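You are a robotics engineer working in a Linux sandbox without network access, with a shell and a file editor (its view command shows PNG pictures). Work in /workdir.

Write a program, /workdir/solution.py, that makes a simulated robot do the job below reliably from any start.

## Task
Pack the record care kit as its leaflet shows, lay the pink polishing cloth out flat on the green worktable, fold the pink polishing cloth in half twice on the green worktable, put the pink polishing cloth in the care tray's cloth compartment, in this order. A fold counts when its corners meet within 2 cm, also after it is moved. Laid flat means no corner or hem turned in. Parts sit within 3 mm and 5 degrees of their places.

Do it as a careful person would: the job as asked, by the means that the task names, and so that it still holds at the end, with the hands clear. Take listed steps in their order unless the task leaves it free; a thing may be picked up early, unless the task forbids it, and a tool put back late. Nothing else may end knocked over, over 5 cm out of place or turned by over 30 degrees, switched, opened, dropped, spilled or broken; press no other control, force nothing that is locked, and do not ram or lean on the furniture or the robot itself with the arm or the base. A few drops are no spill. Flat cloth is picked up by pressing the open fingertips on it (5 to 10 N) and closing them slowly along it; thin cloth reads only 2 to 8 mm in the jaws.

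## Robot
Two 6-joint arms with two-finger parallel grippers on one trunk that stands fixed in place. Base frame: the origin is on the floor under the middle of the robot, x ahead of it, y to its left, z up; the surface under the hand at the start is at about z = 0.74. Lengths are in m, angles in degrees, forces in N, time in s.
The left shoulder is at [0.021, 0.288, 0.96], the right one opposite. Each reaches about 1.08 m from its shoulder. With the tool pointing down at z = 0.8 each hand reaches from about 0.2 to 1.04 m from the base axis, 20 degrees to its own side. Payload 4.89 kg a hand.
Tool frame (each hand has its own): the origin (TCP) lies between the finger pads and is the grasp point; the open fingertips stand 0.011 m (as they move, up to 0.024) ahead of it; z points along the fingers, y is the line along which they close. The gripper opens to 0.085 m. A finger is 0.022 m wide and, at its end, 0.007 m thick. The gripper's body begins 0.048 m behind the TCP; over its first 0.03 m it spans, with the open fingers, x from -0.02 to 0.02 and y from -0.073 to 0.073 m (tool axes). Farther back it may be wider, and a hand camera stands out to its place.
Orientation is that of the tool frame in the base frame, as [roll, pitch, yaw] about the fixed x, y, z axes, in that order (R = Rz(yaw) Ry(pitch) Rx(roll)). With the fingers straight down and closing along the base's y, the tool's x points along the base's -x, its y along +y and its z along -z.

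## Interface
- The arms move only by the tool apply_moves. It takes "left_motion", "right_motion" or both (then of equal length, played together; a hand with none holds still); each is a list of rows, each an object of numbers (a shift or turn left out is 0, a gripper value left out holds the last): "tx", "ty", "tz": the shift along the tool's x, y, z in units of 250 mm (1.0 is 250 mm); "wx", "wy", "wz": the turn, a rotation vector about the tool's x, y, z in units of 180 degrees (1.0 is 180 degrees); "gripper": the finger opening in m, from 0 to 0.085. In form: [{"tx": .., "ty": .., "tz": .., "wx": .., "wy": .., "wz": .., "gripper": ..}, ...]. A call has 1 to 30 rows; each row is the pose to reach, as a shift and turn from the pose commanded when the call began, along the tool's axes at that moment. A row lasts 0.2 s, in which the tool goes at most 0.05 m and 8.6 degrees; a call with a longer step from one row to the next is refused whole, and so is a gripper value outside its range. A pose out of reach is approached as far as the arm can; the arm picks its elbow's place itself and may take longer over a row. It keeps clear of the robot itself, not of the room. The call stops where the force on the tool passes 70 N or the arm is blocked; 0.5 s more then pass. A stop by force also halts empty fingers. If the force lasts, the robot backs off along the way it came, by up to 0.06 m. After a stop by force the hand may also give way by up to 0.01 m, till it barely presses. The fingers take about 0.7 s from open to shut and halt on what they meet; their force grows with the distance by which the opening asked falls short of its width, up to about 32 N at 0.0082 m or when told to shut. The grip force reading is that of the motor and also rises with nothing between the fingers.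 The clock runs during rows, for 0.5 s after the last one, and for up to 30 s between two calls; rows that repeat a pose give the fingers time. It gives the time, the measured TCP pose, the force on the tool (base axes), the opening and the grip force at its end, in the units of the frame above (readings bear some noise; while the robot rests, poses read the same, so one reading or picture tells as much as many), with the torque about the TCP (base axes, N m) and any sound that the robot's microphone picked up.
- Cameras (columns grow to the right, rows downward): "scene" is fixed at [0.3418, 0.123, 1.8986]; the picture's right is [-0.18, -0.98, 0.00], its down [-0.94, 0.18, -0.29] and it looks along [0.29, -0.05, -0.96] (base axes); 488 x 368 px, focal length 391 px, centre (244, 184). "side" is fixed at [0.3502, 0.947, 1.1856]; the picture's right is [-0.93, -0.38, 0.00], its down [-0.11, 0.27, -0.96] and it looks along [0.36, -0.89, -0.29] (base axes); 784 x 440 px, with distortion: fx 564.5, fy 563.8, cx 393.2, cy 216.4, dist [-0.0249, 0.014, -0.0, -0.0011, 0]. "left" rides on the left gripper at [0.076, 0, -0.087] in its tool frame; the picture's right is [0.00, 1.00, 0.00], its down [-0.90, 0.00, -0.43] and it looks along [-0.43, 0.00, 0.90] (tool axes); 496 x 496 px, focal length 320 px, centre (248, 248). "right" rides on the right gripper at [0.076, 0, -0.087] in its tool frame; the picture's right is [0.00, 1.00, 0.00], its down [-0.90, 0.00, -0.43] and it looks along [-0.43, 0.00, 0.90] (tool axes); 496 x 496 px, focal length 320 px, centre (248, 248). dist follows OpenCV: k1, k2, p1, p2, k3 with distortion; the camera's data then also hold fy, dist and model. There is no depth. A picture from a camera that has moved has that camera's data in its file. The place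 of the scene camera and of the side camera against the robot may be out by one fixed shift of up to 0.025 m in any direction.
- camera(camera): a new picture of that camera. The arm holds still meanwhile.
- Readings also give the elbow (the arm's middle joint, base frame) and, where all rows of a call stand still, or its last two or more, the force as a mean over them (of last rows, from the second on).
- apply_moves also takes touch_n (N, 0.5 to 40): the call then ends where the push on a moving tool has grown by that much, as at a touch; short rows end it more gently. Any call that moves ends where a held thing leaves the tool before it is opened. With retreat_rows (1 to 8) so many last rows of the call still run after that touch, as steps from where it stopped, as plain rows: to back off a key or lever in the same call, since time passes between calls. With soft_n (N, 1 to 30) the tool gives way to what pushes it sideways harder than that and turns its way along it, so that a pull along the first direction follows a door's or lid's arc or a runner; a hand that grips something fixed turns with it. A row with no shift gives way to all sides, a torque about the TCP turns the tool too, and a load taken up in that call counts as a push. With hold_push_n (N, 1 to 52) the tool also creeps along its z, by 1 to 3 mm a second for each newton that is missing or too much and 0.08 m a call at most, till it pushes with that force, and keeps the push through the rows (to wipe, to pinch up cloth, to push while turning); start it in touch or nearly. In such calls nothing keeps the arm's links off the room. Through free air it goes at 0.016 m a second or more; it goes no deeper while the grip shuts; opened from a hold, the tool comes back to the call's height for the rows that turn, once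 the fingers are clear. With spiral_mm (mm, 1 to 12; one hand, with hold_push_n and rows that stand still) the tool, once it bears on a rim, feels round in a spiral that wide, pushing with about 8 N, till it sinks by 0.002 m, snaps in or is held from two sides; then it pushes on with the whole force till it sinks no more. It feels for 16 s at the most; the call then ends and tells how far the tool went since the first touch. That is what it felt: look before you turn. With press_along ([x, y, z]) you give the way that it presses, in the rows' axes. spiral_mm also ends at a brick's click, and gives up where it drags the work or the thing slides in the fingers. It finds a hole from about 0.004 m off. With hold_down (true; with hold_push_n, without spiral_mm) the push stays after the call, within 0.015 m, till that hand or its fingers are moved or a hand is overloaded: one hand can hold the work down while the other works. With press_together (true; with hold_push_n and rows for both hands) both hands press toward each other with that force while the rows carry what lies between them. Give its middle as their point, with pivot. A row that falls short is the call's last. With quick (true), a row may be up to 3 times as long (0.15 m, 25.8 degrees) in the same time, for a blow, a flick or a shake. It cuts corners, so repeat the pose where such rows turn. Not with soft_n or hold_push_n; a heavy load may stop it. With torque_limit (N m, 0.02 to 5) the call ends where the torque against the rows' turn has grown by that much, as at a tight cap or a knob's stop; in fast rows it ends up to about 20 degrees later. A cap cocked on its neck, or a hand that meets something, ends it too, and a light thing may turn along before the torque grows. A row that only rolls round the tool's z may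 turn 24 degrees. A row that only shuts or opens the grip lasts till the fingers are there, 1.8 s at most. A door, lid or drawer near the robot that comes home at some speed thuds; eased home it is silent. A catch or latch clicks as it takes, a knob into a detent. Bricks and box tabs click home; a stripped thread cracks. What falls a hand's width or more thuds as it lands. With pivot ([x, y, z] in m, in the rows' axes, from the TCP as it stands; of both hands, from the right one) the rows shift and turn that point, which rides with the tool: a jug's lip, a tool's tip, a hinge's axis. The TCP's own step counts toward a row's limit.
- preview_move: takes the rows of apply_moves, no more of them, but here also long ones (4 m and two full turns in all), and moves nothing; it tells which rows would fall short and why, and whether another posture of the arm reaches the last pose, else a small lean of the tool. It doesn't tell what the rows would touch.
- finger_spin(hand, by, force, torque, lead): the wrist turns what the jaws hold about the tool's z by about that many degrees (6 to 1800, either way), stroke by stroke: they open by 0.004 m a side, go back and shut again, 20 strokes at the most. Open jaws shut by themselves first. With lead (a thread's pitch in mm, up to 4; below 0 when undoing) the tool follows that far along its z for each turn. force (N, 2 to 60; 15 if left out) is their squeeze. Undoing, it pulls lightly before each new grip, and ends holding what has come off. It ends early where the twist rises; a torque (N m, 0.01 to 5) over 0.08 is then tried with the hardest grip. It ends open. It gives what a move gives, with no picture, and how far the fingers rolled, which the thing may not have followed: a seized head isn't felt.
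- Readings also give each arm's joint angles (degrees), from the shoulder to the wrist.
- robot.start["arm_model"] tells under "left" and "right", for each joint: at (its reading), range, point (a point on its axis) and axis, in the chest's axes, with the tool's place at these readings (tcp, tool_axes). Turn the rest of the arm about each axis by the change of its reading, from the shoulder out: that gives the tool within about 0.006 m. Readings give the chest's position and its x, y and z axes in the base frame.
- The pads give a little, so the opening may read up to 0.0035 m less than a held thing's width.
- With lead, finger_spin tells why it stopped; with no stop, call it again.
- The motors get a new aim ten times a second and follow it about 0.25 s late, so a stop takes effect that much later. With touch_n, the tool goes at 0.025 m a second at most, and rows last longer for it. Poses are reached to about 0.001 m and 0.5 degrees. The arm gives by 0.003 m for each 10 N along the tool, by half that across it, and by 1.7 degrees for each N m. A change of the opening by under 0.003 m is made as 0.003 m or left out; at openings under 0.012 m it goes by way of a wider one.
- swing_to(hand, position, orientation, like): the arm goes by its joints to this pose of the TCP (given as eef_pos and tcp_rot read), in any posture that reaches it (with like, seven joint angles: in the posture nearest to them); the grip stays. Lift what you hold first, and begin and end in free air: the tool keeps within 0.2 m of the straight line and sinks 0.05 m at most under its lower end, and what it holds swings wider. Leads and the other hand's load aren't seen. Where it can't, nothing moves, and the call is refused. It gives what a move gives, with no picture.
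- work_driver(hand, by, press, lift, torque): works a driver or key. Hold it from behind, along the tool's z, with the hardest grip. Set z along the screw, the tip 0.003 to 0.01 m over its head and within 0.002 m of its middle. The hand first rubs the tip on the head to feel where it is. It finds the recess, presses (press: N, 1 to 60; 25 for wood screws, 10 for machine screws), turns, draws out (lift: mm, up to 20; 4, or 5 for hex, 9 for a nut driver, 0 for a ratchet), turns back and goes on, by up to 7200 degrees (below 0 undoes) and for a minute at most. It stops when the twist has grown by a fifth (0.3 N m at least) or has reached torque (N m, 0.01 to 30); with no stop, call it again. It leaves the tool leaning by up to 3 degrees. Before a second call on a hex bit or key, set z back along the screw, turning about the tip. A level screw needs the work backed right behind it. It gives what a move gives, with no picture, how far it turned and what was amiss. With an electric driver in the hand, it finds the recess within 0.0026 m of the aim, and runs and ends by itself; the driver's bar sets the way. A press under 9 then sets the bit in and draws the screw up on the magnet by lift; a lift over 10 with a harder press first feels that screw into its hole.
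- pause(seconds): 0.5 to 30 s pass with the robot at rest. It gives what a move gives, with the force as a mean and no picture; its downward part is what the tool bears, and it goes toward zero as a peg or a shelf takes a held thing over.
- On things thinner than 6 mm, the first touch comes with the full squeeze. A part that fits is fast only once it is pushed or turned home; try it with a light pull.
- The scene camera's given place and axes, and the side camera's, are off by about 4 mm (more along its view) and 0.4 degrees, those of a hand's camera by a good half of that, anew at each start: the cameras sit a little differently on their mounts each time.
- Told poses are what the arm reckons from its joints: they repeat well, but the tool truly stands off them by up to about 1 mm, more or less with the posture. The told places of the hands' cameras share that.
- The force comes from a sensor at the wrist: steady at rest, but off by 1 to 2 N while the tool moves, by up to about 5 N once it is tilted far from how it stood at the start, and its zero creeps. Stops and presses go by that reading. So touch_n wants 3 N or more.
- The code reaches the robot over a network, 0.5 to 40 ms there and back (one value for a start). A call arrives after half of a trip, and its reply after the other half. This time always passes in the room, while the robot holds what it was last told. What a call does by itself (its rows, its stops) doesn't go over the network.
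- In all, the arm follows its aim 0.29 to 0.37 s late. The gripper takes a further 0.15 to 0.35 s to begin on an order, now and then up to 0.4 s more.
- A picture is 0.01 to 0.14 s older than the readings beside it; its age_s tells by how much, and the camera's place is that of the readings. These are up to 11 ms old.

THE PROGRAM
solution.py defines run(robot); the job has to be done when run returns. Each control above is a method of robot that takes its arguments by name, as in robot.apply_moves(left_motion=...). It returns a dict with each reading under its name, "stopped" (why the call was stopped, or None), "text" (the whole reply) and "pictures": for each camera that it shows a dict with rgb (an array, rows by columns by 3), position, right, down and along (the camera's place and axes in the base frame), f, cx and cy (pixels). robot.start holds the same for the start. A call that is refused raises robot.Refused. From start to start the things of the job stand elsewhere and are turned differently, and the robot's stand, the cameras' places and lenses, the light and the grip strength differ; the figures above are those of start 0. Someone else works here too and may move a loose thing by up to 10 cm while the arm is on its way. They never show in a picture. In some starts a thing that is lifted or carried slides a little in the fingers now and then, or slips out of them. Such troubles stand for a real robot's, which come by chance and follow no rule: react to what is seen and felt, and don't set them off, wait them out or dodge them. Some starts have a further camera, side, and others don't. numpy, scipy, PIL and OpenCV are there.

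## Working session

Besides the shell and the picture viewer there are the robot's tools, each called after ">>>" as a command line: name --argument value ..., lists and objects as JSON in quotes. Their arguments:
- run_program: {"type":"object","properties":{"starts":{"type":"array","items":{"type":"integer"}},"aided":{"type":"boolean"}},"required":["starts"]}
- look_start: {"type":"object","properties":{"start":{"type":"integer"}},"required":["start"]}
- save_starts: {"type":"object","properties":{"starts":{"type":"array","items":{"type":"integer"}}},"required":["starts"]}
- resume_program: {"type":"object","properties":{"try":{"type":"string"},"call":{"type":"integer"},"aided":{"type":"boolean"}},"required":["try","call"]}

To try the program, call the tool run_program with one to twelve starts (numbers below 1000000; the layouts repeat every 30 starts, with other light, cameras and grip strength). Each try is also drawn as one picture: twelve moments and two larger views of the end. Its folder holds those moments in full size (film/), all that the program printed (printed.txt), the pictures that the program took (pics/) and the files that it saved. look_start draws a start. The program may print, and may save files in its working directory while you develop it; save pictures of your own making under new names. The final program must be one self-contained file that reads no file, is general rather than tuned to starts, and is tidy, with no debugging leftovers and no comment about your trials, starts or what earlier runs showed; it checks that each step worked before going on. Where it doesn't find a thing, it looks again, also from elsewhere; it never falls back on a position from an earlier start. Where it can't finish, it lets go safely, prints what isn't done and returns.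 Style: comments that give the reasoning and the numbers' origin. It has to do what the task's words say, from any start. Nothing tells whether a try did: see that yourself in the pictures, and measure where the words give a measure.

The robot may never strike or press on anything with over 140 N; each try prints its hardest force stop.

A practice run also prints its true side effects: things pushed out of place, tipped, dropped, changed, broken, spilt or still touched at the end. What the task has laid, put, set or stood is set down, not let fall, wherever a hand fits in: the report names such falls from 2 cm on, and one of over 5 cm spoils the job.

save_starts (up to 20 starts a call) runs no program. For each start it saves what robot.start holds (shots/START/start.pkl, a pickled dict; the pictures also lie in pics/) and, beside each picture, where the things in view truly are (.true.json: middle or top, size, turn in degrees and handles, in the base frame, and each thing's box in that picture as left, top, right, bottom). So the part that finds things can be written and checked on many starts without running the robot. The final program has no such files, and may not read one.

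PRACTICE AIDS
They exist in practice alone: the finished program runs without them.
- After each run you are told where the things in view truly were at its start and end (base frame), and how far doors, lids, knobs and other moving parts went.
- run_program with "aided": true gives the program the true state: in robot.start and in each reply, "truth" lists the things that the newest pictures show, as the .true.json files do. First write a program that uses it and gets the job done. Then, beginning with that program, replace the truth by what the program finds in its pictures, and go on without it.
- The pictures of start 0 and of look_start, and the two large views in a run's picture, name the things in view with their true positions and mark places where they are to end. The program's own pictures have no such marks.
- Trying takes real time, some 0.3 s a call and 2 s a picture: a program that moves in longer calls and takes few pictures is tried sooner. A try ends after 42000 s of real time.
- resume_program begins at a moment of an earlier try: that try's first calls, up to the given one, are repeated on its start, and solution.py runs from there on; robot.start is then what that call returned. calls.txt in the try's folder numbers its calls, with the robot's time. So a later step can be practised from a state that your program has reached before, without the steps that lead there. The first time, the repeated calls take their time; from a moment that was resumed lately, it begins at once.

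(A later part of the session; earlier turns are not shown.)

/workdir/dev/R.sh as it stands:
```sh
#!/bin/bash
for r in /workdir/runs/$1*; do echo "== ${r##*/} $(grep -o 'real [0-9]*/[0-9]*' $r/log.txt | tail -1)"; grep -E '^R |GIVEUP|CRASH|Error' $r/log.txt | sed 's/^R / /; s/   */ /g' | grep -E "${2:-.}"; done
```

>>> run_program --starts '[930,900,940,946,976,947,887,952,922,932,943,954]' --aided true

```text
start 930: the program ran to its end; ended at 292 s after 172 calls; force stops 0; side effects: none; picture: runs/073_start930/film.png
truly, at the start (base frame, m): record care tray middle [0.677, -0.2, 0.761], turned -90.0 degrees; blue cleaner bottle middle [0.448, 0.067, 0.788], turned -36.0 degrees; orange cleaner bottle middle [0.53, -0.385, 0.776], turned -93.0 degrees; yellow stylus brush middle [0.54, -0.08, 0.774], turned -18.0 degrees; silver record weight middle [0.465, -0.03, 0.768], turned -87.0 degrees; black stylus scale middle [0.465, -0.365, 0.76], turned -84.0 degrees; walnut record brush middle [0.462, -0.221, 0.765], turned -85.0 degrees; green bubble level middle [0.448, -0.094, 0.76], turned -167.0 degrees; brass spindle adapter middle [0.53, -0.31, 0.765], turned -88.0 degrees; red stylus box middle [0.521, -0.135, 0.762], turned 92.0 degrees; purple stylus gel pot middle [0.533, -0.232, 0.762], turned -95.0 degrees; pink polishing cloth middle [0.774, 0.306, 0.758], its own corners [[0.811, 0.411, 0.741], [0.788, 0.335, 0.741], [0.833, 0.23, 0.741], [0.701, 0.235, 0.772]], 26% lying open; green worktable top [0.72, -0.18, 0.74], turned -90.0 degrees; care tray's cloth compartment top [0.677, -0.079, 0.755], turned -90.0 degrees; beige work board middle [0.605, -0.2, 0.744], turned -90.0 degrees
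truly, at the end (base frame, m): record care tray middle [0.677, -0.2, 0.761], turned -90.0 degrees; blue cleaner bottle middle [0.736, -0.254, 0.802], turned -20.0 degrees; orange cleaner bottle middle [0.53, -0.385, 0.776], turned -93.0 degrees; yellow stylus brush middle [0.54, -0.08, 0.774], turned -18.0 degrees; silver record weight middle [0.675, -0.264, 0.774], turned -90.0 degrees; black stylus scale middle [0.465, -0.365, 0.76], turned -84.0 degrees; walnut record brush middle [0.462, -0.221, 0.765], turned -85.0 degrees; green bubble level middle [0.448, -0.094, 0.76], turned -167.0 degrees; brass spindle adapter middle [0.53, -0.31, 0.765], turned -88.0 degrees; red stylus box middle [0.521, -0.135, 0.762], turned 92.0 degrees; purple stylus gel pot middle [0.533, -0.232, 0.762], turned -95.0 degrees; pink polishing cloth middle [0.688, 0.231, 0.752], its own corners [[0.754, 0.324, 0.757], [0.756, 0.278, 0.742], [0.751, 0.075, 0.752], [0.625, 0.213, 0.741]], 47% lying open; green worktable top [0.72, -0.18, 0.74], turned -90.0 degrees; care tray's cloth compartment top [0.677, -0.079, 0.755], turned -90.0 degrees

start 900: the program ran to its end; ended at 309 s after 182 calls; force stops 0; side effects: none; picture: runs/073_start900/film.png
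truly, at the start (base frame, m): record care tray middle [0.677, -0.2, 0.761], turned -90.0 degrees; blue cleaner bottle middle [0.448, 0.067, 0.788], turned -36.0 degrees; orange cleaner bottle middle [0.53, -0.385, 0.776], turned -93.0 degrees; yellow stylus brush middle [0.54, -0.08, 0.774], turned -18.0 degrees; silver record weight middle [0.465, -0.03, 0.768], turned -87.0 degrees; black stylus scale middle [0.465, -0.365, 0.76], turned -84.0 degrees; walnut record brush middle [0.462, -0.221, 0.765], turned -85.0 degrees; green bubble level middle [0.448, -0.094, 0.76], turned -167.0 degrees; brass spindle adapter middle [0.53, -0.31, 0.765], turned -88.0 degrees; red stylus box middle [0.521, -0.135, 0.762], turned 92.0 degrees; purple stylus gel pot middle [0.533, -0.232, 0.762], turned -95.0 degrees; pink polishing cloth middle [0.774, 0.306, 0.758], its own corners [[0.811, 0.411, 0.741], [0.788, 0.335, 0.741], [0.833, 0.23, 0.741], [0.701, 0.235, 0.772]], 26% lying open; green worktable top [0.72, -0.18, 0.74], turned -90.0 degrees; care tray's cloth compartment top [0.677, -0.079, 0.755], turned -90.0 degrees; beige work board middle [0.605, -0.2, 0.744], turned -90.0 degrees
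truly, at the end (base frame, m): record care tray middle [0.677, -0.2, 0.761], turned -90.0 degrees; blue cleaner bottle middle [0.735, -0.255, 0.802], turned -24.0 degrees; orange cleaner bottle middle [0.53, -0.385, 0.776], turned -93.0 degrees; yellow stylus brush middle [0.54, -0.08, 0.774], turned -18.0 degrees; silver record weight middle [0.675, -0.265, 0.774], turned -85.0 degrees; black stylus scale middle [0.465, -0.365, 0.76], turned -84.0 degrees; walnut record brush middle [0.462, -0.221, 0.765], turned -85.0 degrees; green bubble level middle [0.448, -0.094, 0.76], turned -167.0 degrees; brass spindle adapter middle [0.53, -0.31, 0.765], turned -88.0 degrees; red stylus box middle [0.521, -0.135, 0.762], turned 92.0 degrees; purple stylus gel pot middle [0.533, -0.232, 0.762], turned -95.0 degrees; pink polishing cloth middle [0.478, 0.197, 0.753], its own corners [[0.437, 0.317, 0.762], [0.462, 0.267, 0.741], [0.58, 0.095, 0.748], [0.475, 0.1, 0.749]], 38% lying open; care tray's cloth compartment top [0.677, -0.079, 0.755], turned -90.0 degrees

start 940: the program ran to its end; ended at 282 s after 181 calls; force stops 0; side effects: none; picture: runs/073_start940/film.png
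truly, at the start (base frame, m): record care tray middle [0.627, -0.25, 0.761], turned -90.0 degrees; blue cleaner bottle middle [0.456, 0.03, 0.788], turned -10.0 degrees; orange cleaner bottle middle [0.493, -0.441, 0.776], turned 138.0 degrees; yellow stylus brush middle [0.467, -0.116, 0.774], turned -18.0 degrees; silver record weight middle [0.538, 0.018, 0.759], turned 19.0 degrees; black stylus scale middle [0.419, -0.485, 0.757], turned -158.0 degrees; walnut record brush middle [0.415, -0.29, 0.765], turned -94.0 degrees; green bubble level middle [0.422, -0.12, 0.76], turned -74.0 degrees; brass spindle adapter middle [0.494, -0.374, 0.765], turned 107.0 degrees; red stylus box middle [0.494, -0.17, 0.762], turned 175.0 degrees; purple stylus gel pot middle [0.483, -0.282, 0.762], turned -95.0 degrees; pink polishing cloth middle [0.752, 0.313, 0.759], its own corners [[0.754, 0.42, 0.741], [0.775, 0.334, 0.741], [0.814, 0.24, 0.741], [0.793, 0.354, 0.76]], 25% lying open; green worktable top [0.67, -0.23, 0.74], turned -90.0 degrees; care tray's cloth compartment top [0.627, -0.129, 0.755], turned -90.0 degrees; beige work board middle [0.555, -0.25, 0.744], turned -90.0 degrees; care kit leaflet middle [1.051, 0.184, 0.975], turned -91.0 degrees
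truly, at the end (base frame, m): record care tray middle [0.627, -0.25, 0.761], turned -90.0 degrees; blue cleaner bottle middle [0.685, -0.305, 0.802], turned 2.0 degrees; orange cleaner bottle middle [0.493, -0.441, 0.776], turned 138.0 degrees; yellow stylus brush middle [0.467, -0.116, 0.774], turned -18.0 degrees; silver record weight middle [0.625, -0.315, 0.774], turned 23.0 degrees; black stylus scale middle [0.418, -0.485, 0.757], turned -158.0 degrees; walnut record brush middle [0.415, -0.29, 0.765], turned -94.0 degrees; green bubble level middle [0.422, -0.12, 0.76], turned -74.0 degrees; brass spindle adapter middle [0.494, -0.374, 0.765], turned 107.0 degrees; red stylus box middle [0.494, -0.17, 0.762], turned 175.0 degrees; purple stylus gel pot middle [0.483, -0.282, 0.762], turned -95.0 degrees; pink polishing cloth middle [0.625, -0.119, 0.759], its own corners [[0.566, -0.062, 0.756], [0.572, -0.055, 0.76], [0.563, -0.055, 0.76], [0.565, -0.06, 0.762]], 28% lying open; green worktable top [0.67, -0.23, 0.74], turned -90.0 degrees; care tray's cloth compartment top [0.627, -0.129, 0.755], turned -90.0 degrees; beige work board middle [0.555, -0.25, 0.744], turned -90.0 degrees

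start 946: the program ran to its end; ended at 366 s after 232 calls; force stops 0; side effects: none; picture: runs/073_start946/film.png
truly, at the start (base frame, m): record care tray middle [0.727, -0.2, 0.761], turned -90.0 degrees; blue cleaner bottle middle [0.475, 0.09, 0.758], turned 4.0 degrees; orange cleaner bottle middle [0.58, -0.385, 0.776], turned -93.0 degrees; yellow stylus brush middle [0.58, -0.082, 0.774], turned -90.0 degrees; silver record weight middle [0.653, 0.105, 0.759], turned -23.0 degrees; black stylus scale middle [0.512, -0.399, 0.76], turned -34.0 degrees; walnut record brush middle [0.515, -0.24, 0.765], turned -94.0 degrees; green bubble level middle [0.536, -0.089, 0.76], turned 7.0 degrees; brass spindle adapter middle [0.58, -0.31, 0.765], turned -88.0 degrees; red stylus box middle [0.574, -0.174, 0.762], turned 171.0 degrees; purple stylus gel pot middle [0.583, -0.232, 0.762], turned -95.0 degrees; pink polishing cloth middle [0.897, 0.384, 0.759], its own corners [[0.852, 0.467, 0.741], [0.892, 0.393, 0.741], [0.991, 0.353, 0.742], [0.855, 0.368, 0.741]], 28% lying open; green worktable top [0.77, -0.18, 0.74], turned -90.0 degrees; care tray's cloth compartment top [0.727, -0.079, 0.755], turned -90.0 degrees; beige work board middle [0.655, -0.2, 0.744], turned -90.0 degrees
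truly, at the end (base frame, m): record care tray middle [0.727, -0.2, 0.761], turned -90.0 degrees; blue cleaner bottle middle [0.785, -0.254, 0.802], turned 97.0 degrees; orange cleaner bottle middle [0.58, -0.385, 0.776], turned -93.0 degrees; yellow stylus brush middle [0.58, -0.082, 0.774], turned -90.0 degrees; silver record weight middle [0.725, -0.265, 0.774], turned -27.0 degrees; black stylus scale middle [0.512, -0.399, 0.76], turned -34.0 degrees; walnut record brush middle [0.515, -0.24, 0.765], turned -94.0 degrees; green bubble level middle [0.536, -0.089, 0.76], turned 7.0 degrees; brass spindle adapter middle [0.58, -0.31, 0.765], turned -88.0 degrees; red stylus box middle [0.574, -0.174, 0.762], turned 171.0 degrees; purple stylus gel pot middle [0.583, -0.232, 0.762], turned -95.0 degrees; pink polishing cloth middle [0.67, 0.237, 0.742], its own corners [[0.548, 0.369, 0.747], [0.798, 0.359, 0.747], [0.792, 0.103, 0.741], [0.547, 0.127, 0.741]], 99% lying open; green worktable top [0.77, -0.18, 0.74], turned -90.0 degrees; care tray's cloth compartment top [0.727, -0.079, 0.755], turned -90.0 degrees

start 976: the program ran to its end; ended at 348 s after 223 calls; force stops 0; side effects: none; picture: runs/073_start976/film.png
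truly, at the start (base frame, m): record care tray middle [0.727, -0.2, 0.761], turned -90.0 degrees; blue cleaner bottle middle [0.475, 0.09, 0.758], turned 4.0 degrees; orange cleaner bottle middle [0.58, -0.385, 0.776], turned -93.0 degrees; yellow stylus brush middle [0.58, -0.082, 0.774], turned -90.0 degrees; silver record weight middle [0.653, 0.104, 0.759], turned -23.0 degrees; black stylus scale middle [0.512, -0.399, 0.76], turned -34.0 degrees; walnut record brush middle [0.515, -0.24, 0.765], turned -94.0 degrees; green bubble level middle [0.536, -0.089, 0.76], turned 7.0 degrees; brass spindle adapter middle [0.58, -0.31, 0.765], turned -88.0 degrees; red stylus box middle [0.574, -0.174, 0.762], turned 171.0 degrees; purple stylus gel pot middle [0.583, -0.232, 0.762], turned -95.0 degrees; pink polishing cloth middle [0.898, 0.383, 0.759], its own corners [[0.852, 0.467, 0.741], [0.892, 0.392, 0.741], [0.991, 0.352, 0.742], [0.856, 0.367, 0.741]], 28% lying open; green worktable top [0.77, -0.18, 0.74], turned -90.0 degrees; care tray's cloth compartment top [0.727, -0.079, 0.755], turned -90.0 degrees; beige work board middle [0.655, -0.2, 0.744], turned -90.0 degrees
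truly, at the end (base frame, m): record care tray middle [0.727, -0.2, 0.761], turned -90.0 degrees; blue cleaner bottle middle [0.784, -0.255, 0.802], turned 103.0 degrees; orange cleaner bottle middle [0.58, -0.385, 0.776], turned -93.0 degrees; yellow stylus brush middle [0.58, -0.082, 0.774], turned -90.0 degrees; silver record weight middle [0.726, -0.265, 0.774], turned -69.0 degrees; black stylus scale middle [0.512, -0.399, 0.76], turned -34.0 degrees; walnut record brush middle [0.515, -0.24, 0.765], turned -94.0 degrees; green bubble level middle [0.536, -0.089, 0.76], turned 7.0 degrees; brass spindle adapter middle [0.58, -0.31, 0.765], turned -88.0 degrees; red stylus box middle [0.574, -0.174, 0.762], turned 171.0 degrees; purple stylus gel pot middle [0.583, -0.232, 0.762], turned -95.0 degrees; pink polishing cloth middle [0.567, 0.177, 0.743], its own corners [[0.46, 0.32, 0.746], [0.712, 0.282, 0.741], [0.664, 0.03, 0.741], [0.471, 0.093, 0.749]], 96% lying open; green worktable top [0.77, -0.18, 0.74], turned -90.0 degrees; care tray's cloth compartment top [0.727, -0.079, 0.755], turned -90.0 degrees; beige work board middle [0.655, -0.2, 0.744], turned -90.0 degrees

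start 947: the program ran to its end; ended at 341 s after 204 calls; force stops 0; side effects: none; picture: runs/073_start947/film.png
truly, at the start (base frame, m): record care tray middle [0.527, -0.25, 0.761], turned -90.0 degrees; blue cleaner bottle middle [0.33, 0.024, 0.788], turned -160.0 degrees; orange cleaner bottle middle [0.363, -0.415, 0.776], turned 89.0 degrees; yellow stylus brush middle [0.38, -0.132, 0.774], turned -90.0 degrees; silver record weight middle [0.36, -0.066, 0.768], turned -12.0 degrees; black stylus scale middle [0.326, -0.529, 0.751], turned -144.0 degrees; walnut record brush middle [0.315, -0.29, 0.765], turned -94.0 degrees; green bubble level middle [0.315, -0.175, 0.76], turned -91.0 degrees; brass spindle adapter middle [0.38, -0.36, 0.765], turned -88.0 degrees; red stylus box middle [0.401, -0.175, 0.762], turned 81.0 degrees; purple stylus gel pot middle [0.383, -0.282, 0.762], turned -95.0 degrees; pink polishing cloth middle [0.562, 0.341, 0.757], its own corners [[0.565, 0.453, 0.741], [0.573, 0.364, 0.741], [0.639, 0.249, 0.741], [0.477, 0.326, 0.741]], 33% lying open; green worktable top [0.57, -0.23, 0.74], turned -90.0 degrees; care tray's cloth compartment top [0.527, -0.129, 0.755], turned -90.0 degrees; beige work board middle [0.455, -0.25, 0.744], turned -90.0 degrees; care kit leaflet middle [0.949, 0.22, 0.975], turned -89.0 degrees
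truly, at the end (base frame, m): record care tray middle [0.527, -0.25, 0.761], turned -90.0 degrees; blue cleaner bottle middle [0.585, -0.305, 0.802], turned -146.0 degrees; orange cleaner bottle middle [0.363, -0.415, 0.776], turned 89.0 degrees; yellow stylus brush middle [0.38, -0.132, 0.774], turned -90.0 degrees; silver record weight middle [0.525, -0.315, 0.774], turned -9.0 degrees; black stylus scale middle [0.326, -0.529, 0.751], turned -144.0 degrees; walnut record brush middle [0.315, -0.29, 0.765], turned -94.0 degrees; green bubble level middle [0.315, -0.175, 0.76], turned -91.0 degrees; brass spindle adapter middle [0.38, -0.36, 0.765], turned -88.0 degrees; red stylus box middle [0.401, -0.175, 0.762], turned 81.0 degrees; purple stylus gel pot middle [0.383, -0.282, 0.762], turned -95.0 degrees; pink polishing cloth middle [0.597, 0.169, 0.754], its own corners [[0.73, 0.204, 0.744], [0.574, 0.216, 0.749], [0.478, 0.045, 0.751], [0.57, 0.256, 0.741]], 37% lying open; care tray's cloth compartment top [0.527, -0.129, 0.755], turned -90.0 degrees; care kit leaflet middle [0.949, 0.22, 0.975], turned -89.0 degrees

start 887: the program ran to its end; ended at 362 s after 226 calls; force stops 0; side effects: none; picture: runs/073_start887/film.png
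truly, at the start (base frame, m): record care tray middle [0.527, -0.25, 0.761], turned -90.0 degrees; blue cleaner bottle middle [0.33, 0.024, 0.788], turned -160.0 degrees; orange cleaner bottle middle [0.363, -0.415, 0.776], turned 89.0 degrees; yellow stylus brush middle [0.38, -0.132, 0.774], turned -90.0 degrees; silver record weight middle [0.36, -0.066, 0.768], turned -12.0 degrees; black stylus scale middle [0.326, -0.529, 0.751], turned -144.0 degrees; walnut record brush middle [0.315, -0.29, 0.765], turned -94.0 degrees; green bubble level middle [0.315, -0.175, 0.76], turned -91.0 degrees; brass spindle adapter middle [0.38, -0.36, 0.765], turned -88.0 degrees; red stylus box middle [0.401, -0.175, 0.762], turned 81.0 degrees; purple stylus gel pot middle [0.383, -0.282, 0.762], turned -95.0 degrees; pink polishing cloth middle [0.562, 0.341, 0.757], its own corners [[0.565, 0.453, 0.741], [0.573, 0.364, 0.741], [0.639, 0.249, 0.741], [0.477, 0.326, 0.741]], 33% lying open; green worktable top [0.57, -0.23, 0.74], turned -90.0 degrees; care tray's cloth compartment top [0.527, -0.129, 0.755], turned -90.0 degrees; beige work board middle [0.455, -0.25, 0.744], turned -90.0 degrees; care kit leaflet middle [0.949, 0.22, 0.975], turned -89.0 degrees
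truly, at the end (base frame, m): record care tray middle [0.527, -0.25, 0.761], turned -90.0 degrees; blue cleaner bottle middle [0.584, -0.305, 0.802], turned -137.0 degrees; orange cleaner bottle middle [0.363, -0.415, 0.776], turned 89.0 degrees; yellow stylus brush middle [0.38, -0.132, 0.774], turned -90.0 degrees; silver record weight middle [0.525, -0.315, 0.774], turned -11.0 degrees; black stylus scale middle [0.326, -0.529, 0.751], turned -144.0 degrees; walnut record brush middle [0.315, -0.29, 0.765], turned -94.0 degrees; green bubble level middle [0.315, -0.175, 0.76], turned -91.0 degrees; brass spindle adapter middle [0.38, -0.36, 0.765], turned -88.0 degrees; red stylus box middle [0.401, -0.175, 0.762], turned 81.0 degrees; purple stylus gel pot middle [0.383, -0.282, 0.762], turned -95.0 degrees; pink polishing cloth middle [0.523, -0.125, 0.759], its own corners [[0.465, -0.069, 0.756], [0.461, -0.067, 0.762], [0.461, -0.062, 0.76], [0.466, -0.062, 0.757]], 27% lying open; green worktable top [0.57, -0.23, 0.74], turned -90.0 degrees; care tray's cloth compartment top [0.527, -0.129, 0.755], turned -90.0 degrees; beige work board middle [0.455, -0.25, 0.744], turned -90.0 degrees

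start 952: the program ran to its end; ended at 311 s after 194 calls; force stops 0; side effects: none; picture: runs/073_start952/film.png
truly, at the start (base frame, m): record care tray middle [0.627, -0.2, 0.761], turned -90.0 degrees; blue cleaner bottle middle [0.42, 0.091, 0.788], turned -120.0 degrees; orange cleaner bottle middle [0.476, -0.405, 0.776], turned -63.0 degrees; yellow stylus brush middle [0.468, -0.07, 0.774], turned -176.0 degrees; silver record weight middle [0.502, 0.072, 0.759], turned 176.0 degrees; black stylus scale middle [0.415, -0.365, 0.76], turned -84.0 degrees; walnut record brush middle [0.415, -0.24, 0.765], turned -94.0 degrees; green bubble level middle [0.418, -0.075, 0.76], turned 33.0 degrees; brass spindle adapter middle [0.48, -0.31, 0.765], turned -88.0 degrees; red stylus box middle [0.481, -0.171, 0.762], turned -4.0 degrees; purple stylus gel pot middle [0.483, -0.232, 0.762], turned -95.0 degrees; pink polishing cloth middle [0.751, 0.373, 0.757], its own corners [[0.706, 0.468, 0.741], [0.747, 0.395, 0.741], [0.857, 0.341, 0.741], [0.686, 0.316, 0.741]], 32% lying open; green worktable top [0.67, -0.18, 0.74], turned -90.0 degrees; care tray's cloth compartment top [0.627, -0.079, 0.755], turned -90.0 degrees; beige work board middle [0.555, -0.2, 0.744], turned -90.0 degrees
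truly, at the end (base frame, m): record care tray middle [0.627, -0.2, 0.761], turned -90.0 degrees; blue cleaner bottle middle [0.685, -0.254, 0.802], turned -102.0 degrees; orange cleaner bottle middle [0.476, -0.405, 0.776], turned -63.0 degrees; yellow stylus brush middle [0.468, -0.07, 0.774], turned -176.0 degrees; silver record weight middle [0.625, -0.265, 0.774], turned 174.0 degrees; black stylus scale middle [0.415, -0.365, 0.76], turned -84.0 degrees; walnut record brush middle [0.415, -0.24, 0.765], turned -94.0 degrees; green bubble level middle [0.418, -0.075, 0.76], turned 33.0 degrees; brass spindle adapter middle [0.48, -0.31, 0.765], turned -88.0 degrees; red stylus box middle [0.481, -0.171, 0.762], turned -4.0 degrees; purple stylus gel pot middle [0.483, -0.232, 0.762], turned -95.0 degrees; pink polishing cloth middle [0.541, 0.207, 0.742], its own corners [[0.416, 0.337, 0.749], [0.659, 0.325, 0.741], [0.666, 0.079, 0.748], [0.433, 0.089, 0.741]], 96% lying open; green worktable top [0.67, -0.18, 0.74], turned -90.0 degrees; care tray's cloth compartment top [0.627, -0.079, 0.755], turned -90.0 degrees

start 922: the program ran to its end; ended at 389 s after 237 calls; force stops 0; side effects: none; picture: runs/073_start922/film.png
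truly, at the start (base frame, m): record care tray middle [0.627, -0.2, 0.761], turned -90.0 degrees; blue cleaner bottle middle [0.42, 0.091, 0.788], turned -120.0 degrees; orange cleaner bottle middle [0.476, -0.405, 0.776], turned -63.0 degrees; yellow stylus brush middle [0.468, -0.07, 0.774], turned -176.0 degrees; silver record weight middle [0.502, 0.072, 0.759], turned 176.0 degrees; black stylus scale middle [0.415, -0.365, 0.76], turned -84.0 degrees; walnut record brush middle [0.415, -0.24, 0.765], turned -94.0 degrees; green bubble level middle [0.418, -0.075, 0.76], turned 33.0 degrees; brass spindle adapter middle [0.48, -0.31, 0.765], turned -88.0 degrees; red stylus box middle [0.481, -0.171, 0.762], turned -4.0 degrees; purple stylus gel pot middle [0.483, -0.232, 0.762], turned -95.0 degrees; pink polishing cloth middle [0.752, 0.372, 0.757], its own corners [[0.706, 0.467, 0.741], [0.747, 0.394, 0.741], [0.857, 0.34, 0.741], [0.686, 0.316, 0.741]], 32% lying open; green worktable top [0.67, -0.18, 0.74], turned -90.0 degrees; care tray's cloth compartment top [0.627, -0.079, 0.755], turned -90.0 degrees; beige work board middle [0.555, -0.2, 0.744], turned -90.0 degrees; care kit leaflet middle [1.043, 0.207, 0.975], turned -91.0 degrees
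truly, at the end (base frame, m): record care tray middle [0.627, -0.2, 0.761], turned -90.0 degrees; blue cleaner bottle middle [0.685, -0.255, 0.802], turned -110.0 degrees; orange cleaner bottle middle [0.476, -0.405, 0.776], turned -63.0 degrees; yellow stylus brush middle [0.468, -0.07, 0.774], turned -176.0 degrees; silver record weight middle [0.625, -0.265, 0.774], turned 168.0 degrees; black stylus scale middle [0.415, -0.365, 0.76], turned -84.0 degrees; walnut record brush middle [0.415, -0.24, 0.765], turned -94.0 degrees; green bubble level middle [0.418, -0.075, 0.76], turned 33.0 degrees; brass spindle adapter middle [0.48, -0.31, 0.765], turned -88.0 degrees; red stylus box middle [0.481, -0.171, 0.762], turned -4.0 degrees; purple stylus gel pot middle [0.483, -0.232, 0.762], turned -95.0 degrees; pink polishing cloth middle [0.617, -0.077, 0.759], its own corners [[0.55, -0.03, 0.766], [0.55, -0.024, 0.766], [0.551, -0.022, 0.763], [0.555, -0.027, 0.76]], 27% lying open; green worktable top [0.67, -0.18, 0.74], turned -90.0 degrees; care tray's cloth compartment top [0.627, -0.079, 0.755], turned -90.0 degrees; beige work board middle [0.555, -0.2, 0.744], turned -90.0 degrees

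start 932: the program ran to its end; ended at 328 s after 201 calls; force stops 0; side effects: none; picture: runs/073_start932/film.png
truly, at the start (base frame, m): record care tray middle [0.727, -0.15, 0.761], turned -90.0 degrees; blue cleaner bottle middle [0.641, 0.119, 0.788], turned 103.0 degrees; orange cleaner bottle middle [0.569, -0.325, 0.776], turned 73.0 degrees; yellow stylus brush middle [0.58, -0.032, 0.774], turned -90.0 degrees; silver record weight middle [0.499, 0.164, 0.759], turned -108.0 degrees; black stylus scale middle [0.515, -0.315, 0.76], turned -84.0 degrees; walnut record brush middle [0.515, -0.19, 0.765], turned -94.0 degrees; green bubble level middle [0.49, -0.017, 0.76], turned -22.0 degrees; brass spindle adapter middle [0.58, -0.26, 0.765], turned -88.0 degrees; red stylus box middle [0.597, -0.105, 0.762], turned -64.0 degrees; purple stylus gel pot middle [0.589, -0.175, 0.762], turned -104.0 degrees; pink polishing cloth middle [0.798, 0.383, 0.759], its own corners [[0.818, 0.485, 0.741], [0.821, 0.392, 0.741], [0.855, 0.278, 0.741], [0.72, 0.408, 0.741]], 30% lying open; green worktable top [0.77, -0.13, 0.74], turned -90.0 degrees; care tray's cloth compartment top [0.727, -0.029, 0.755], turned -90.0 degrees; beige work board middle [0.655, -0.15, 0.744], turned -90.0 degrees
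truly, at the end (base frame, m): record care tray middle [0.727, -0.15, 0.761], turned -90.0 degrees; blue cleaner bottle middle [0.785, -0.204, 0.802], turned 123.0 degrees; orange cleaner bottle middle [0.569, -0.325, 0.776], turned 73.0 degrees; yellow stylus brush middle [0.58, -0.032, 0.774], turned -90.0 degrees; silver record weight middle [0.724, -0.215, 0.774], turned -113.0 degrees; black stylus scale middle [0.515, -0.315, 0.76], turned -84.0 degrees; walnut record brush middle [0.515, -0.19, 0.765], turned -94.0 degrees; green bubble level middle [0.49, -0.017, 0.76], turned -22.0 degrees; brass spindle adapter middle [0.58, -0.26, 0.765], turned -88.0 degrees; red stylus box middle [0.597, -0.105, 0.762], turned -64.0 degrees; purple stylus gel pot middle [0.589, -0.175, 0.762], turned -104.0 degrees; pink polishing cloth middle [0.725, -0.02, 0.759], its own corners [[0.666, 0.043, 0.766], [0.672, 0.046, 0.757], [0.67, 0.039, 0.756], [0.666, 0.04, 0.767]], 27% lying open; green worktable top [0.77, -0.13, 0.74], turned -90.0 degrees; care tray's cloth compartment top [0.727, -0.029, 0.755], turned -90.0 degrees; beige work board middle [0.655, -0.15, 0.744], turned -90.0 degrees

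start 943: the program ran to its end; ended at 257 s after 163 calls; force stops 0; side effects: none; picture: runs/073_start943/film.png
truly, at the start (base frame, m): record care tray middle [0.627, -0.25, 0.761], turned -90.0 degrees; blue cleaner bottle middle [0.515, 0.022, 0.788], turned 137.0 degrees; orange cleaner bottle middle [0.491, -0.442, 0.776], turned -176.0 degrees; yellow stylus brush middle [0.48, -0.132, 0.774], turned -90.0 degrees; silver record weight middle [0.389, -0.107, 0.768], turned 171.0 degrees; black stylus scale middle [0.408, -0.485, 0.756], turned 180.0 degrees; walnut record brush middle [0.415, -0.29, 0.765], turned -94.0 degrees; green bubble level middle [0.392, -0.18, 0.76], turned 19.0 degrees; brass spindle adapter middle [0.48, -0.36, 0.765], turned -88.0 degrees; red stylus box middle [0.493, -0.195, 0.762], turned -111.0 degrees; purple stylus gel pot middle [0.487, -0.292, 0.762], turned 122.0 degrees; pink polishing cloth middle [0.679, 0.285, 0.757], its own corners [[0.685, 0.404, 0.741], [0.703, 0.303, 0.741], [0.764, 0.221, 0.741], [0.58, 0.271, 0.741]], 33% lying open; green worktable top [0.67, -0.23, 0.74], turned -90.0 degrees; care tray's cloth compartment top [0.627, -0.129, 0.755], turned -90.0 degrees; beige work board middle [0.555, -0.25, 0.744], turned -90.0 degrees
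truly, at the end (base frame, m): record care tray middle [0.627, -0.25, 0.761], turned -90.0 degrees; blue cleaner bottle middle [0.686, -0.305, 0.802], turned 149.0 degrees; orange cleaner bottle middle [0.491, -0.442, 0.776], turned -176.0 degrees; yellow stylus brush middle [0.48, -0.132, 0.774], turned -90.0 degrees; silver record weight middle [0.624, -0.315, 0.774], turned 173.0 degrees; black stylus scale middle [0.408, -0.485, 0.756], turned 180.0 degrees; walnut record brush middle [0.415, -0.29, 0.765], turned -94.0 degrees; green bubble level middle [0.392, -0.18, 0.76], turned 19.0 degrees; brass spindle adapter middle [0.48, -0.36, 0.765], turned -88.0 degrees; red stylus box middle [0.493, -0.195, 0.762], turned -111.0 degrees; purple stylus gel pot middle [0.487, -0.292, 0.762], turned 122.0 degrees; pink polishing cloth middle [0.625, -0.119, 0.759], its own corners [[0.561, -0.059, 0.764], [0.567, -0.057, 0.763], [0.567, -0.059, 0.756], [0.564, -0.064, 0.756]], 28% lying open; green worktable top [0.67, -0.23, 0.74], turned -90.0 degrees; care tray's cloth compartment top [0.627, -0.129, 0.755], turned -90.0 degrees; beige work board middle [0.555, -0.25, 0.744], turned -90.0 degrees

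start 954: the program ran to its end; ended at 251 s after 165 calls; force stops 0; side effects: none; picture: runs/073_start954/film.png
truly, at the start (base frame, m): record care tray middle [0.627, -0.25, 0.761], turned -90.0 degrees; blue cleaner bottle middle [0.546, 0.056, 0.788], turned 120.0 degrees; orange cleaner bottle middle [0.501, -0.409, 0.776], turned -39.0 degrees; yellow stylus brush middle [0.48, -0.132, 0.774], turned -90.0 degrees; silver record weight middle [0.394, -0.043, 0.768], turned 144.0 degrees; black stylus scale middle [0.445, -0.481, 0.758], turned -64.0 degrees; walnut record brush middle [0.415, -0.29, 0.765], turned -94.0 degrees; green bubble level middle [0.369, -0.156, 0.756], turned 53.0 degrees; brass spindle adapter middle [0.48, -0.36, 0.765], turned -88.0 degrees; red stylus box middle [0.49, -0.181, 0.762], turned -42.0 degrees; purple stylus gel pot middle [0.483, -0.282, 0.762], turned -95.0 degrees; pink polishing cloth middle [0.692, 0.345, 0.759], its own corners [[0.659, 0.446, 0.741], [0.69, 0.363, 0.741], [0.786, 0.303, 0.741], [0.634, 0.316, 0.741]], 28% lying open; green worktable top [0.67, -0.23, 0.74], turned -90.0 degrees; care tray's cloth compartment top [0.627, -0.129, 0.755], turned -90.0 degrees; beige work board middle [0.555, -0.25, 0.744], turned -90.0 degrees
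truly, at the end (base frame, m): record care tray middle [0.627, -0.25, 0.761], turned -90.0 degrees; blue cleaner bottle middle [0.686, -0.305, 0.802], turned 137.0 degrees; orange cleaner bottle middle [0.501, -0.409, 0.776], turned -39.0 degrees; yellow stylus brush middle [0.48, -0.132, 0.774], turned -90.0 degrees; silver record weight middle [0.625, -0.315, 0.774], turned 141.0 degrees; black stylus scale middle [0.445, -0.481, 0.758], turned -64.0 degrees; walnut record brush middle [0.415, -0.29, 0.765], turned -94.0 degrees; green bubble level middle [0.369, -0.156, 0.756], turned 53.0 degrees; brass spindle adapter middle [0.48, -0.36, 0.765], turned -88.0 degrees; red stylus box middle [0.49, -0.181, 0.762], turned -42.0 degrees; purple stylus gel pot middle [0.483, -0.282, 0.762], turned -95.0 degrees; pink polishing cloth middle [0.625, -0.12, 0.759], its own corners [[0.566, -0.056, 0.763], [0.568, -0.056, 0.76], [0.565, -0.06, 0.759], [0.567, -0.067, 0.757]], 27% lying open; green worktable top [0.67, -0.23, 0.74], turned -90.0 degrees; care tray's cloth compartment top [0.627, -0.129, 0.755], turned -90.0 degrees; beige work board middle [0.555, -0.25, 0.744], turned -90.0 degrees
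```

```bash
cd /workdir; python dev/st.py 73; python dev/st2.py 73; dev/R.sh 073 'quarter|tray|CRASH' | tr '\n' ' ' | sed 's/== /\n/g' | sed 's/| al[^|]*|/ /g; s/real [0-9/]*//g; s/spans//g' | cut -c1-220; for r in runs/073*; do echo $r $(grep -E 'pic v.*lay_flat' $r/log.txt | sed 's/.*pic v0*\([0-9]*\).*/\1/' | tr '\n' ' '); done
```

```text
073 17 pSmSmmm          flat z [14  1  7  1] | off  2  3 z  2 16 top 16.0 
073 0 pSSSSpS --
073 22 pSmmmSmm         flat z [1 1 7 1] | off  4 14 z  7  5 top 16.0 
073 0 pSSSSS --
073  2 pSppSm           flat z [1 1 3 1] | off  3  4 z  6  9 top 10.0 
073 10 pSSm             flat z [ 3 13  1  1] | off  6  2 z  5  3 top 11.0 
073 13 pSm              flat z [1 5 1 1] | off  9  3 z  3  3 top 12.0 
073 16 pSSSmmmSmmm --
073 17 pSSSmmmSpp --
073 22 pSSSSmSm --
073 24 pSm              flat z [2 7 1 1] | off  7 10 z  3  4 top 11.0 
073 16 pSSSmmmSm --
 0 073 ang 105 ch 0.38 corner 3 d 12 z 32 gap 10.4; open 0.34 grip l:1/28 r:2/26  pSSSSpS
 0 073 ang 106 ch 0.39 corner 3 d 15 z 32 gap 9.2; open 0.30 grip l:0/18 r:2/13  pSSSSS
 2 073 ang 103 ch 0.42 corner 3 d  0 z  1 gap 2.4; open 0.83 grip l:0/3 r:1/9    pSppSmF
10 073 ang 180 ch 0.00 corner 1 d 87 z  1 gap 4.0; open 0.24 grip l:3/76 r:1/99  pSSmF
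13 073 ang 100 ch 0.70 corner 3 d  1 z  1 gap 1.9; open 0.82 grip l:1/2 r:2/9    pSmF
16 073 ang 180 ch 0.00 corner 3 d 45 z  1 gap 4.0; open 0.30 grip l:0/31 r:3/28  pSSSmmmSmmm
16 073 ang 180 ch 0.00 corner 3 d 41 z  1 gap 2.4; open 0.54 grip l:0/35 r:3/35  pSSSmmmSm
17 073 ang 116 ch 0.36 corner 3 d 19 z  1 gap 2.8; open 0.66 grip l:1/2 r:0/33   pSmSmmmF
17 073 ang 113 ch 0.41 corner 3 d 21 z  1 gap 3.0; open 0.27 grip l:0/19 r:3/22  pSSSmmmSpp
22 073 ang 124 ch 0.36 corner 3 d 17 z  1 gap 2.7; open 0.58 grip l:1/9 r:2/22   pSmmmSmmF
22 073 ang 122 ch 0.52 corner 3 d 19 z  1 gap 2.8; open 0.52 grip l:0/30 r:3/87  pSSSSmSm
24 073 ang 113 ch 0.28 corner 3 d 20 z  1 gap 2.5; open 0.56 grip l:1/14 r:2/2   pSmF

073_start887   quarter True v41   err 16  [135.1 137. ]   tray v45   err 9  [134.2 136.6]  
073_start900  
073_start922   quarter True v40   err 25  [129.7 135.5]   tray v44   err 9  [137.4 138.7]  
073_start930  
073_start932   quarter True v39   err 17  [135.1 136.6]   tray v43   err 13  [136.4 136.8]  
073_start940   quarter True v36   err 12  [134.8 136. ]   tray v40   err 10  [135.3 137.9]  
073_start943   quarter True v32   err 16  [131.9 134.3]   tray v36   err 10  [137.7 138.8]  
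073_start946  
073_start947  
073_start952  
073_start954   quarter True v33   err 25  [131.4 134.7]   tray v37   err 13  [136.7 136.9]  
073_start976  
runs/073_start887 18 20 23 24 27 28 29 30 31 32 33
runs/073_start900 18 20 23 26 29 32 34 37 38
runs/073_start922 18 20 23 24 25 26 27 30 31 32
runs/073_start930 18 20 23 26 29 32 33 36 37 38
runs/073_start932 18 20 23 25 26 29 30 31
runs/073_start940 19 21 24 27 28
runs/073_start943 18 20 23 24
runs/073_start946 20 22 25 28 31 32 33 34 37 38 39 40 41 42
runs/073_start947 18 20 23 26 29 30 31 32 33 36 38 39
runs/073_start952 18 20 23 26 27 30 33 34 35 38 39 40
runs/073_start954 18 20 23 24 25
runs/073_start976 25 27 29 32 35 36 37 38 39 42 43 44
```

```bash
cd /workdir; dev/R.sh 073 'strip|arch|quarter|tray' | grep -v '^==.*[^0-9]$' | cut -c1-150; dev/R.sh 072 'tilt|quarter' | cut -c1-120
```

```text
== 073_start887 real 1/995
 strip True v36 far 1 -1 near 1 1 top 16 spans [131. 259.] real 700
 raise_arch [ 4. -11.] gap 3.2
 clamp_arch True 5.2
 quarter True v41 | al 10 8 0 lat -6 -12 -9 dz -3 -7 -7 top 34 | err 16 spans [135.1 137. ] real 894
 tray v45 | al 1 6 3 lat 5 3 -3 dz -2 -5 -6 top 29 | err 9 spans [134.2 136.6] real 994
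== 073_start900 real 2/963
== 073_start922 real 1/1063
 strip True v35 far -1 3 near -13 -2 top 16 spans [132. 263.] real 764
 raise_arch [ 3. -10.] gap 4.4
 clamp_arch True 4.8
 quarter True v40 | al 6 11 -13 lat -1 -2 -2 dz 0 -2 -10 top 22 | err 25 spans [129.7 135.5] real 947
 tray v44 | al 2 3 6 lat 6 7 2 dz 0 -3 -6 top 33 | err 9 spans [137.4 138.7] real 1062
== 073_start930 real 1/924
== 073_start932 real 1/930
 strip True v34 far 2 -3 near 3 0 top 10 spans [131. 259.] real 598
 raise_arch [ 7. -12.] gap 3.1
 clamp_arch True 4.1
 quarter True v39 | al 8 10 3 lat -3 -13 -11 dz 2 -6 -6 top 17 | err 17 spans [135.1 136.6] real 791
 tray v43 | al 1 7 4 lat 3 4 -2 dz -1 -10 -11 top 33 | err 13 spans [136.4 136.8] real 929
== 073_start940 real 1/922
 strip True v31 far 1 1 near 3 -3 top 11 spans [134. 259.] real 613
 raise_arch [ 6. -11.] gap 4.3
 clamp_arch True 4.3
 quarter True v36 | al 5 5 -2 lat -0 -11 -3 dz -1 -1 -5 top 17 | err 12 spans [134.8 136. ] real 798
 tray v40 | al -1 8 0 lat 5 3 -2 dz -2 -2 -6 top 32 | err 10 spans [135.3 137.9] real 921
== 073_start943 real 1/773
 strip True v27 far -8 -3 near 1 -2 top 12 spans [134. 262.] real 445
 raise_arch [ 2. -13.] gap 3.0
 clamp_arch True 4.2
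 quarter True v32 | al 2 1 -10 lat -7 -5 0 dz -1 -6 -7 top 21 | err 16 spans [131.9 134.3] real 650
 tray v36 | al 6 6 2 lat 0 -1 -6 dz -1 -8 -8 top 33 | err 10 spans [137.7 138.8] real 771
== 073_start946 real 2/918
== 073_start947 real 2/938
== 073_start952 real 2/933
== 073_start954 real 1/788
 strip True v28 far -7 -2 near -9 3 top 11 spans [134. 262.] real 466
 raise_arch [ 2. -10.] gap 4.0
 clamp_arch True 4.3
 quarter True v33 | al 3 1 -22 lat -6 -1 -6 dz -5 -8 -10 top 20 | err 25 spans [131.4 134.7] real 679
 tray v37 | al 2 -2 -2 lat -0 -4 -11 dz -3 -4 -6 top 32 | err 13 spans [136.7 136.9] real 787
== 073_start976 real 2/926
== 072_start907 real 1/717
 tilt 5.5
 quarter True v33 | al 4 3 -6 lat -3 -2 1 dz -2 -4 -4 top 18 | err 11 spans [133.1 133.9] real 595
== 072_start909 real 1/745
 tilt 2.5
 quarter True v33 | al 6 4 -7 lat -7 -5 -1 dz -2 -4 -4 top 22 | err 13 spans [134.2 134.4] real 650
== 072_start911 real 1/745
 tilt 2.5
 quarter True v33 | al 8 6 -1 lat 2 -1 5 dz -4 -5 -5 top 15 | err 9 spans [131.4 134.9] real 643
== 072_start914 real 1/819
 tilt 5.5
 quarter True v35 | al 5 7 -6 lat -0 -2 3 dz -7 -10 -11 top 17 | err 14 spans [133.5 133.7] real 716
== 072_start916 real 1/806
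 tilt 2.5
== 072_start917 real 2/866
 tilt 5.5
== 072_start918 real 3/989
 tilt 2.5
 quarter False v30 | al 19 -7 -22 lat -12 6 18 dz -5 -7 -6 top 47 | err 51 spans [129.3 154.8] real 496
== 072_start923 real 1/677
 tilt 5.5
 quarter True v34 | al 4 2 -7 lat -2 0 3 dz -1 -3 -8 top 16 | err 13 spans [133.6 134.9] real 573
== 072_start924 real 2/671
 tilt 2.5
 quarter True v33 | al 2 -0 -9 lat -4 -1 2 dz -1 -4 -4 top 16 | err 13 spans [131.9 134.7] real 554
== 072_start926 real 1/754
 tilt 5.5
 quarter True v35 | al 6 3 -8 lat -6 -3 1 dz 0 -3 -3 top 19 | err 16 spans [133.4 136. ] real 649
== 072_start927 real 1/758
 tilt 5.5
 quarter True v35 | al 3 2 -7 lat -3 -1 2 dz -1 -3 -3 top 17 | err 11 spans [131.3 134.5] real 654
== 072_start929 real 1/758
 tilt 2.5
 quarter True v34 | al 6 5 -5 lat -7 -8 -4 dz -1 -4 -5 top 22 | err 12 spans [134.5 135.8] real 655
```

```bash
cd /workdir/dev; SPAN=0.36 python tv.py 5 073_start946:22,25,28,31,34 073_start946:37,38,39,41,42 073_start976:27,29,32,35,36 073_start952:20,23,26,27,40
```

```text
(no output)
```

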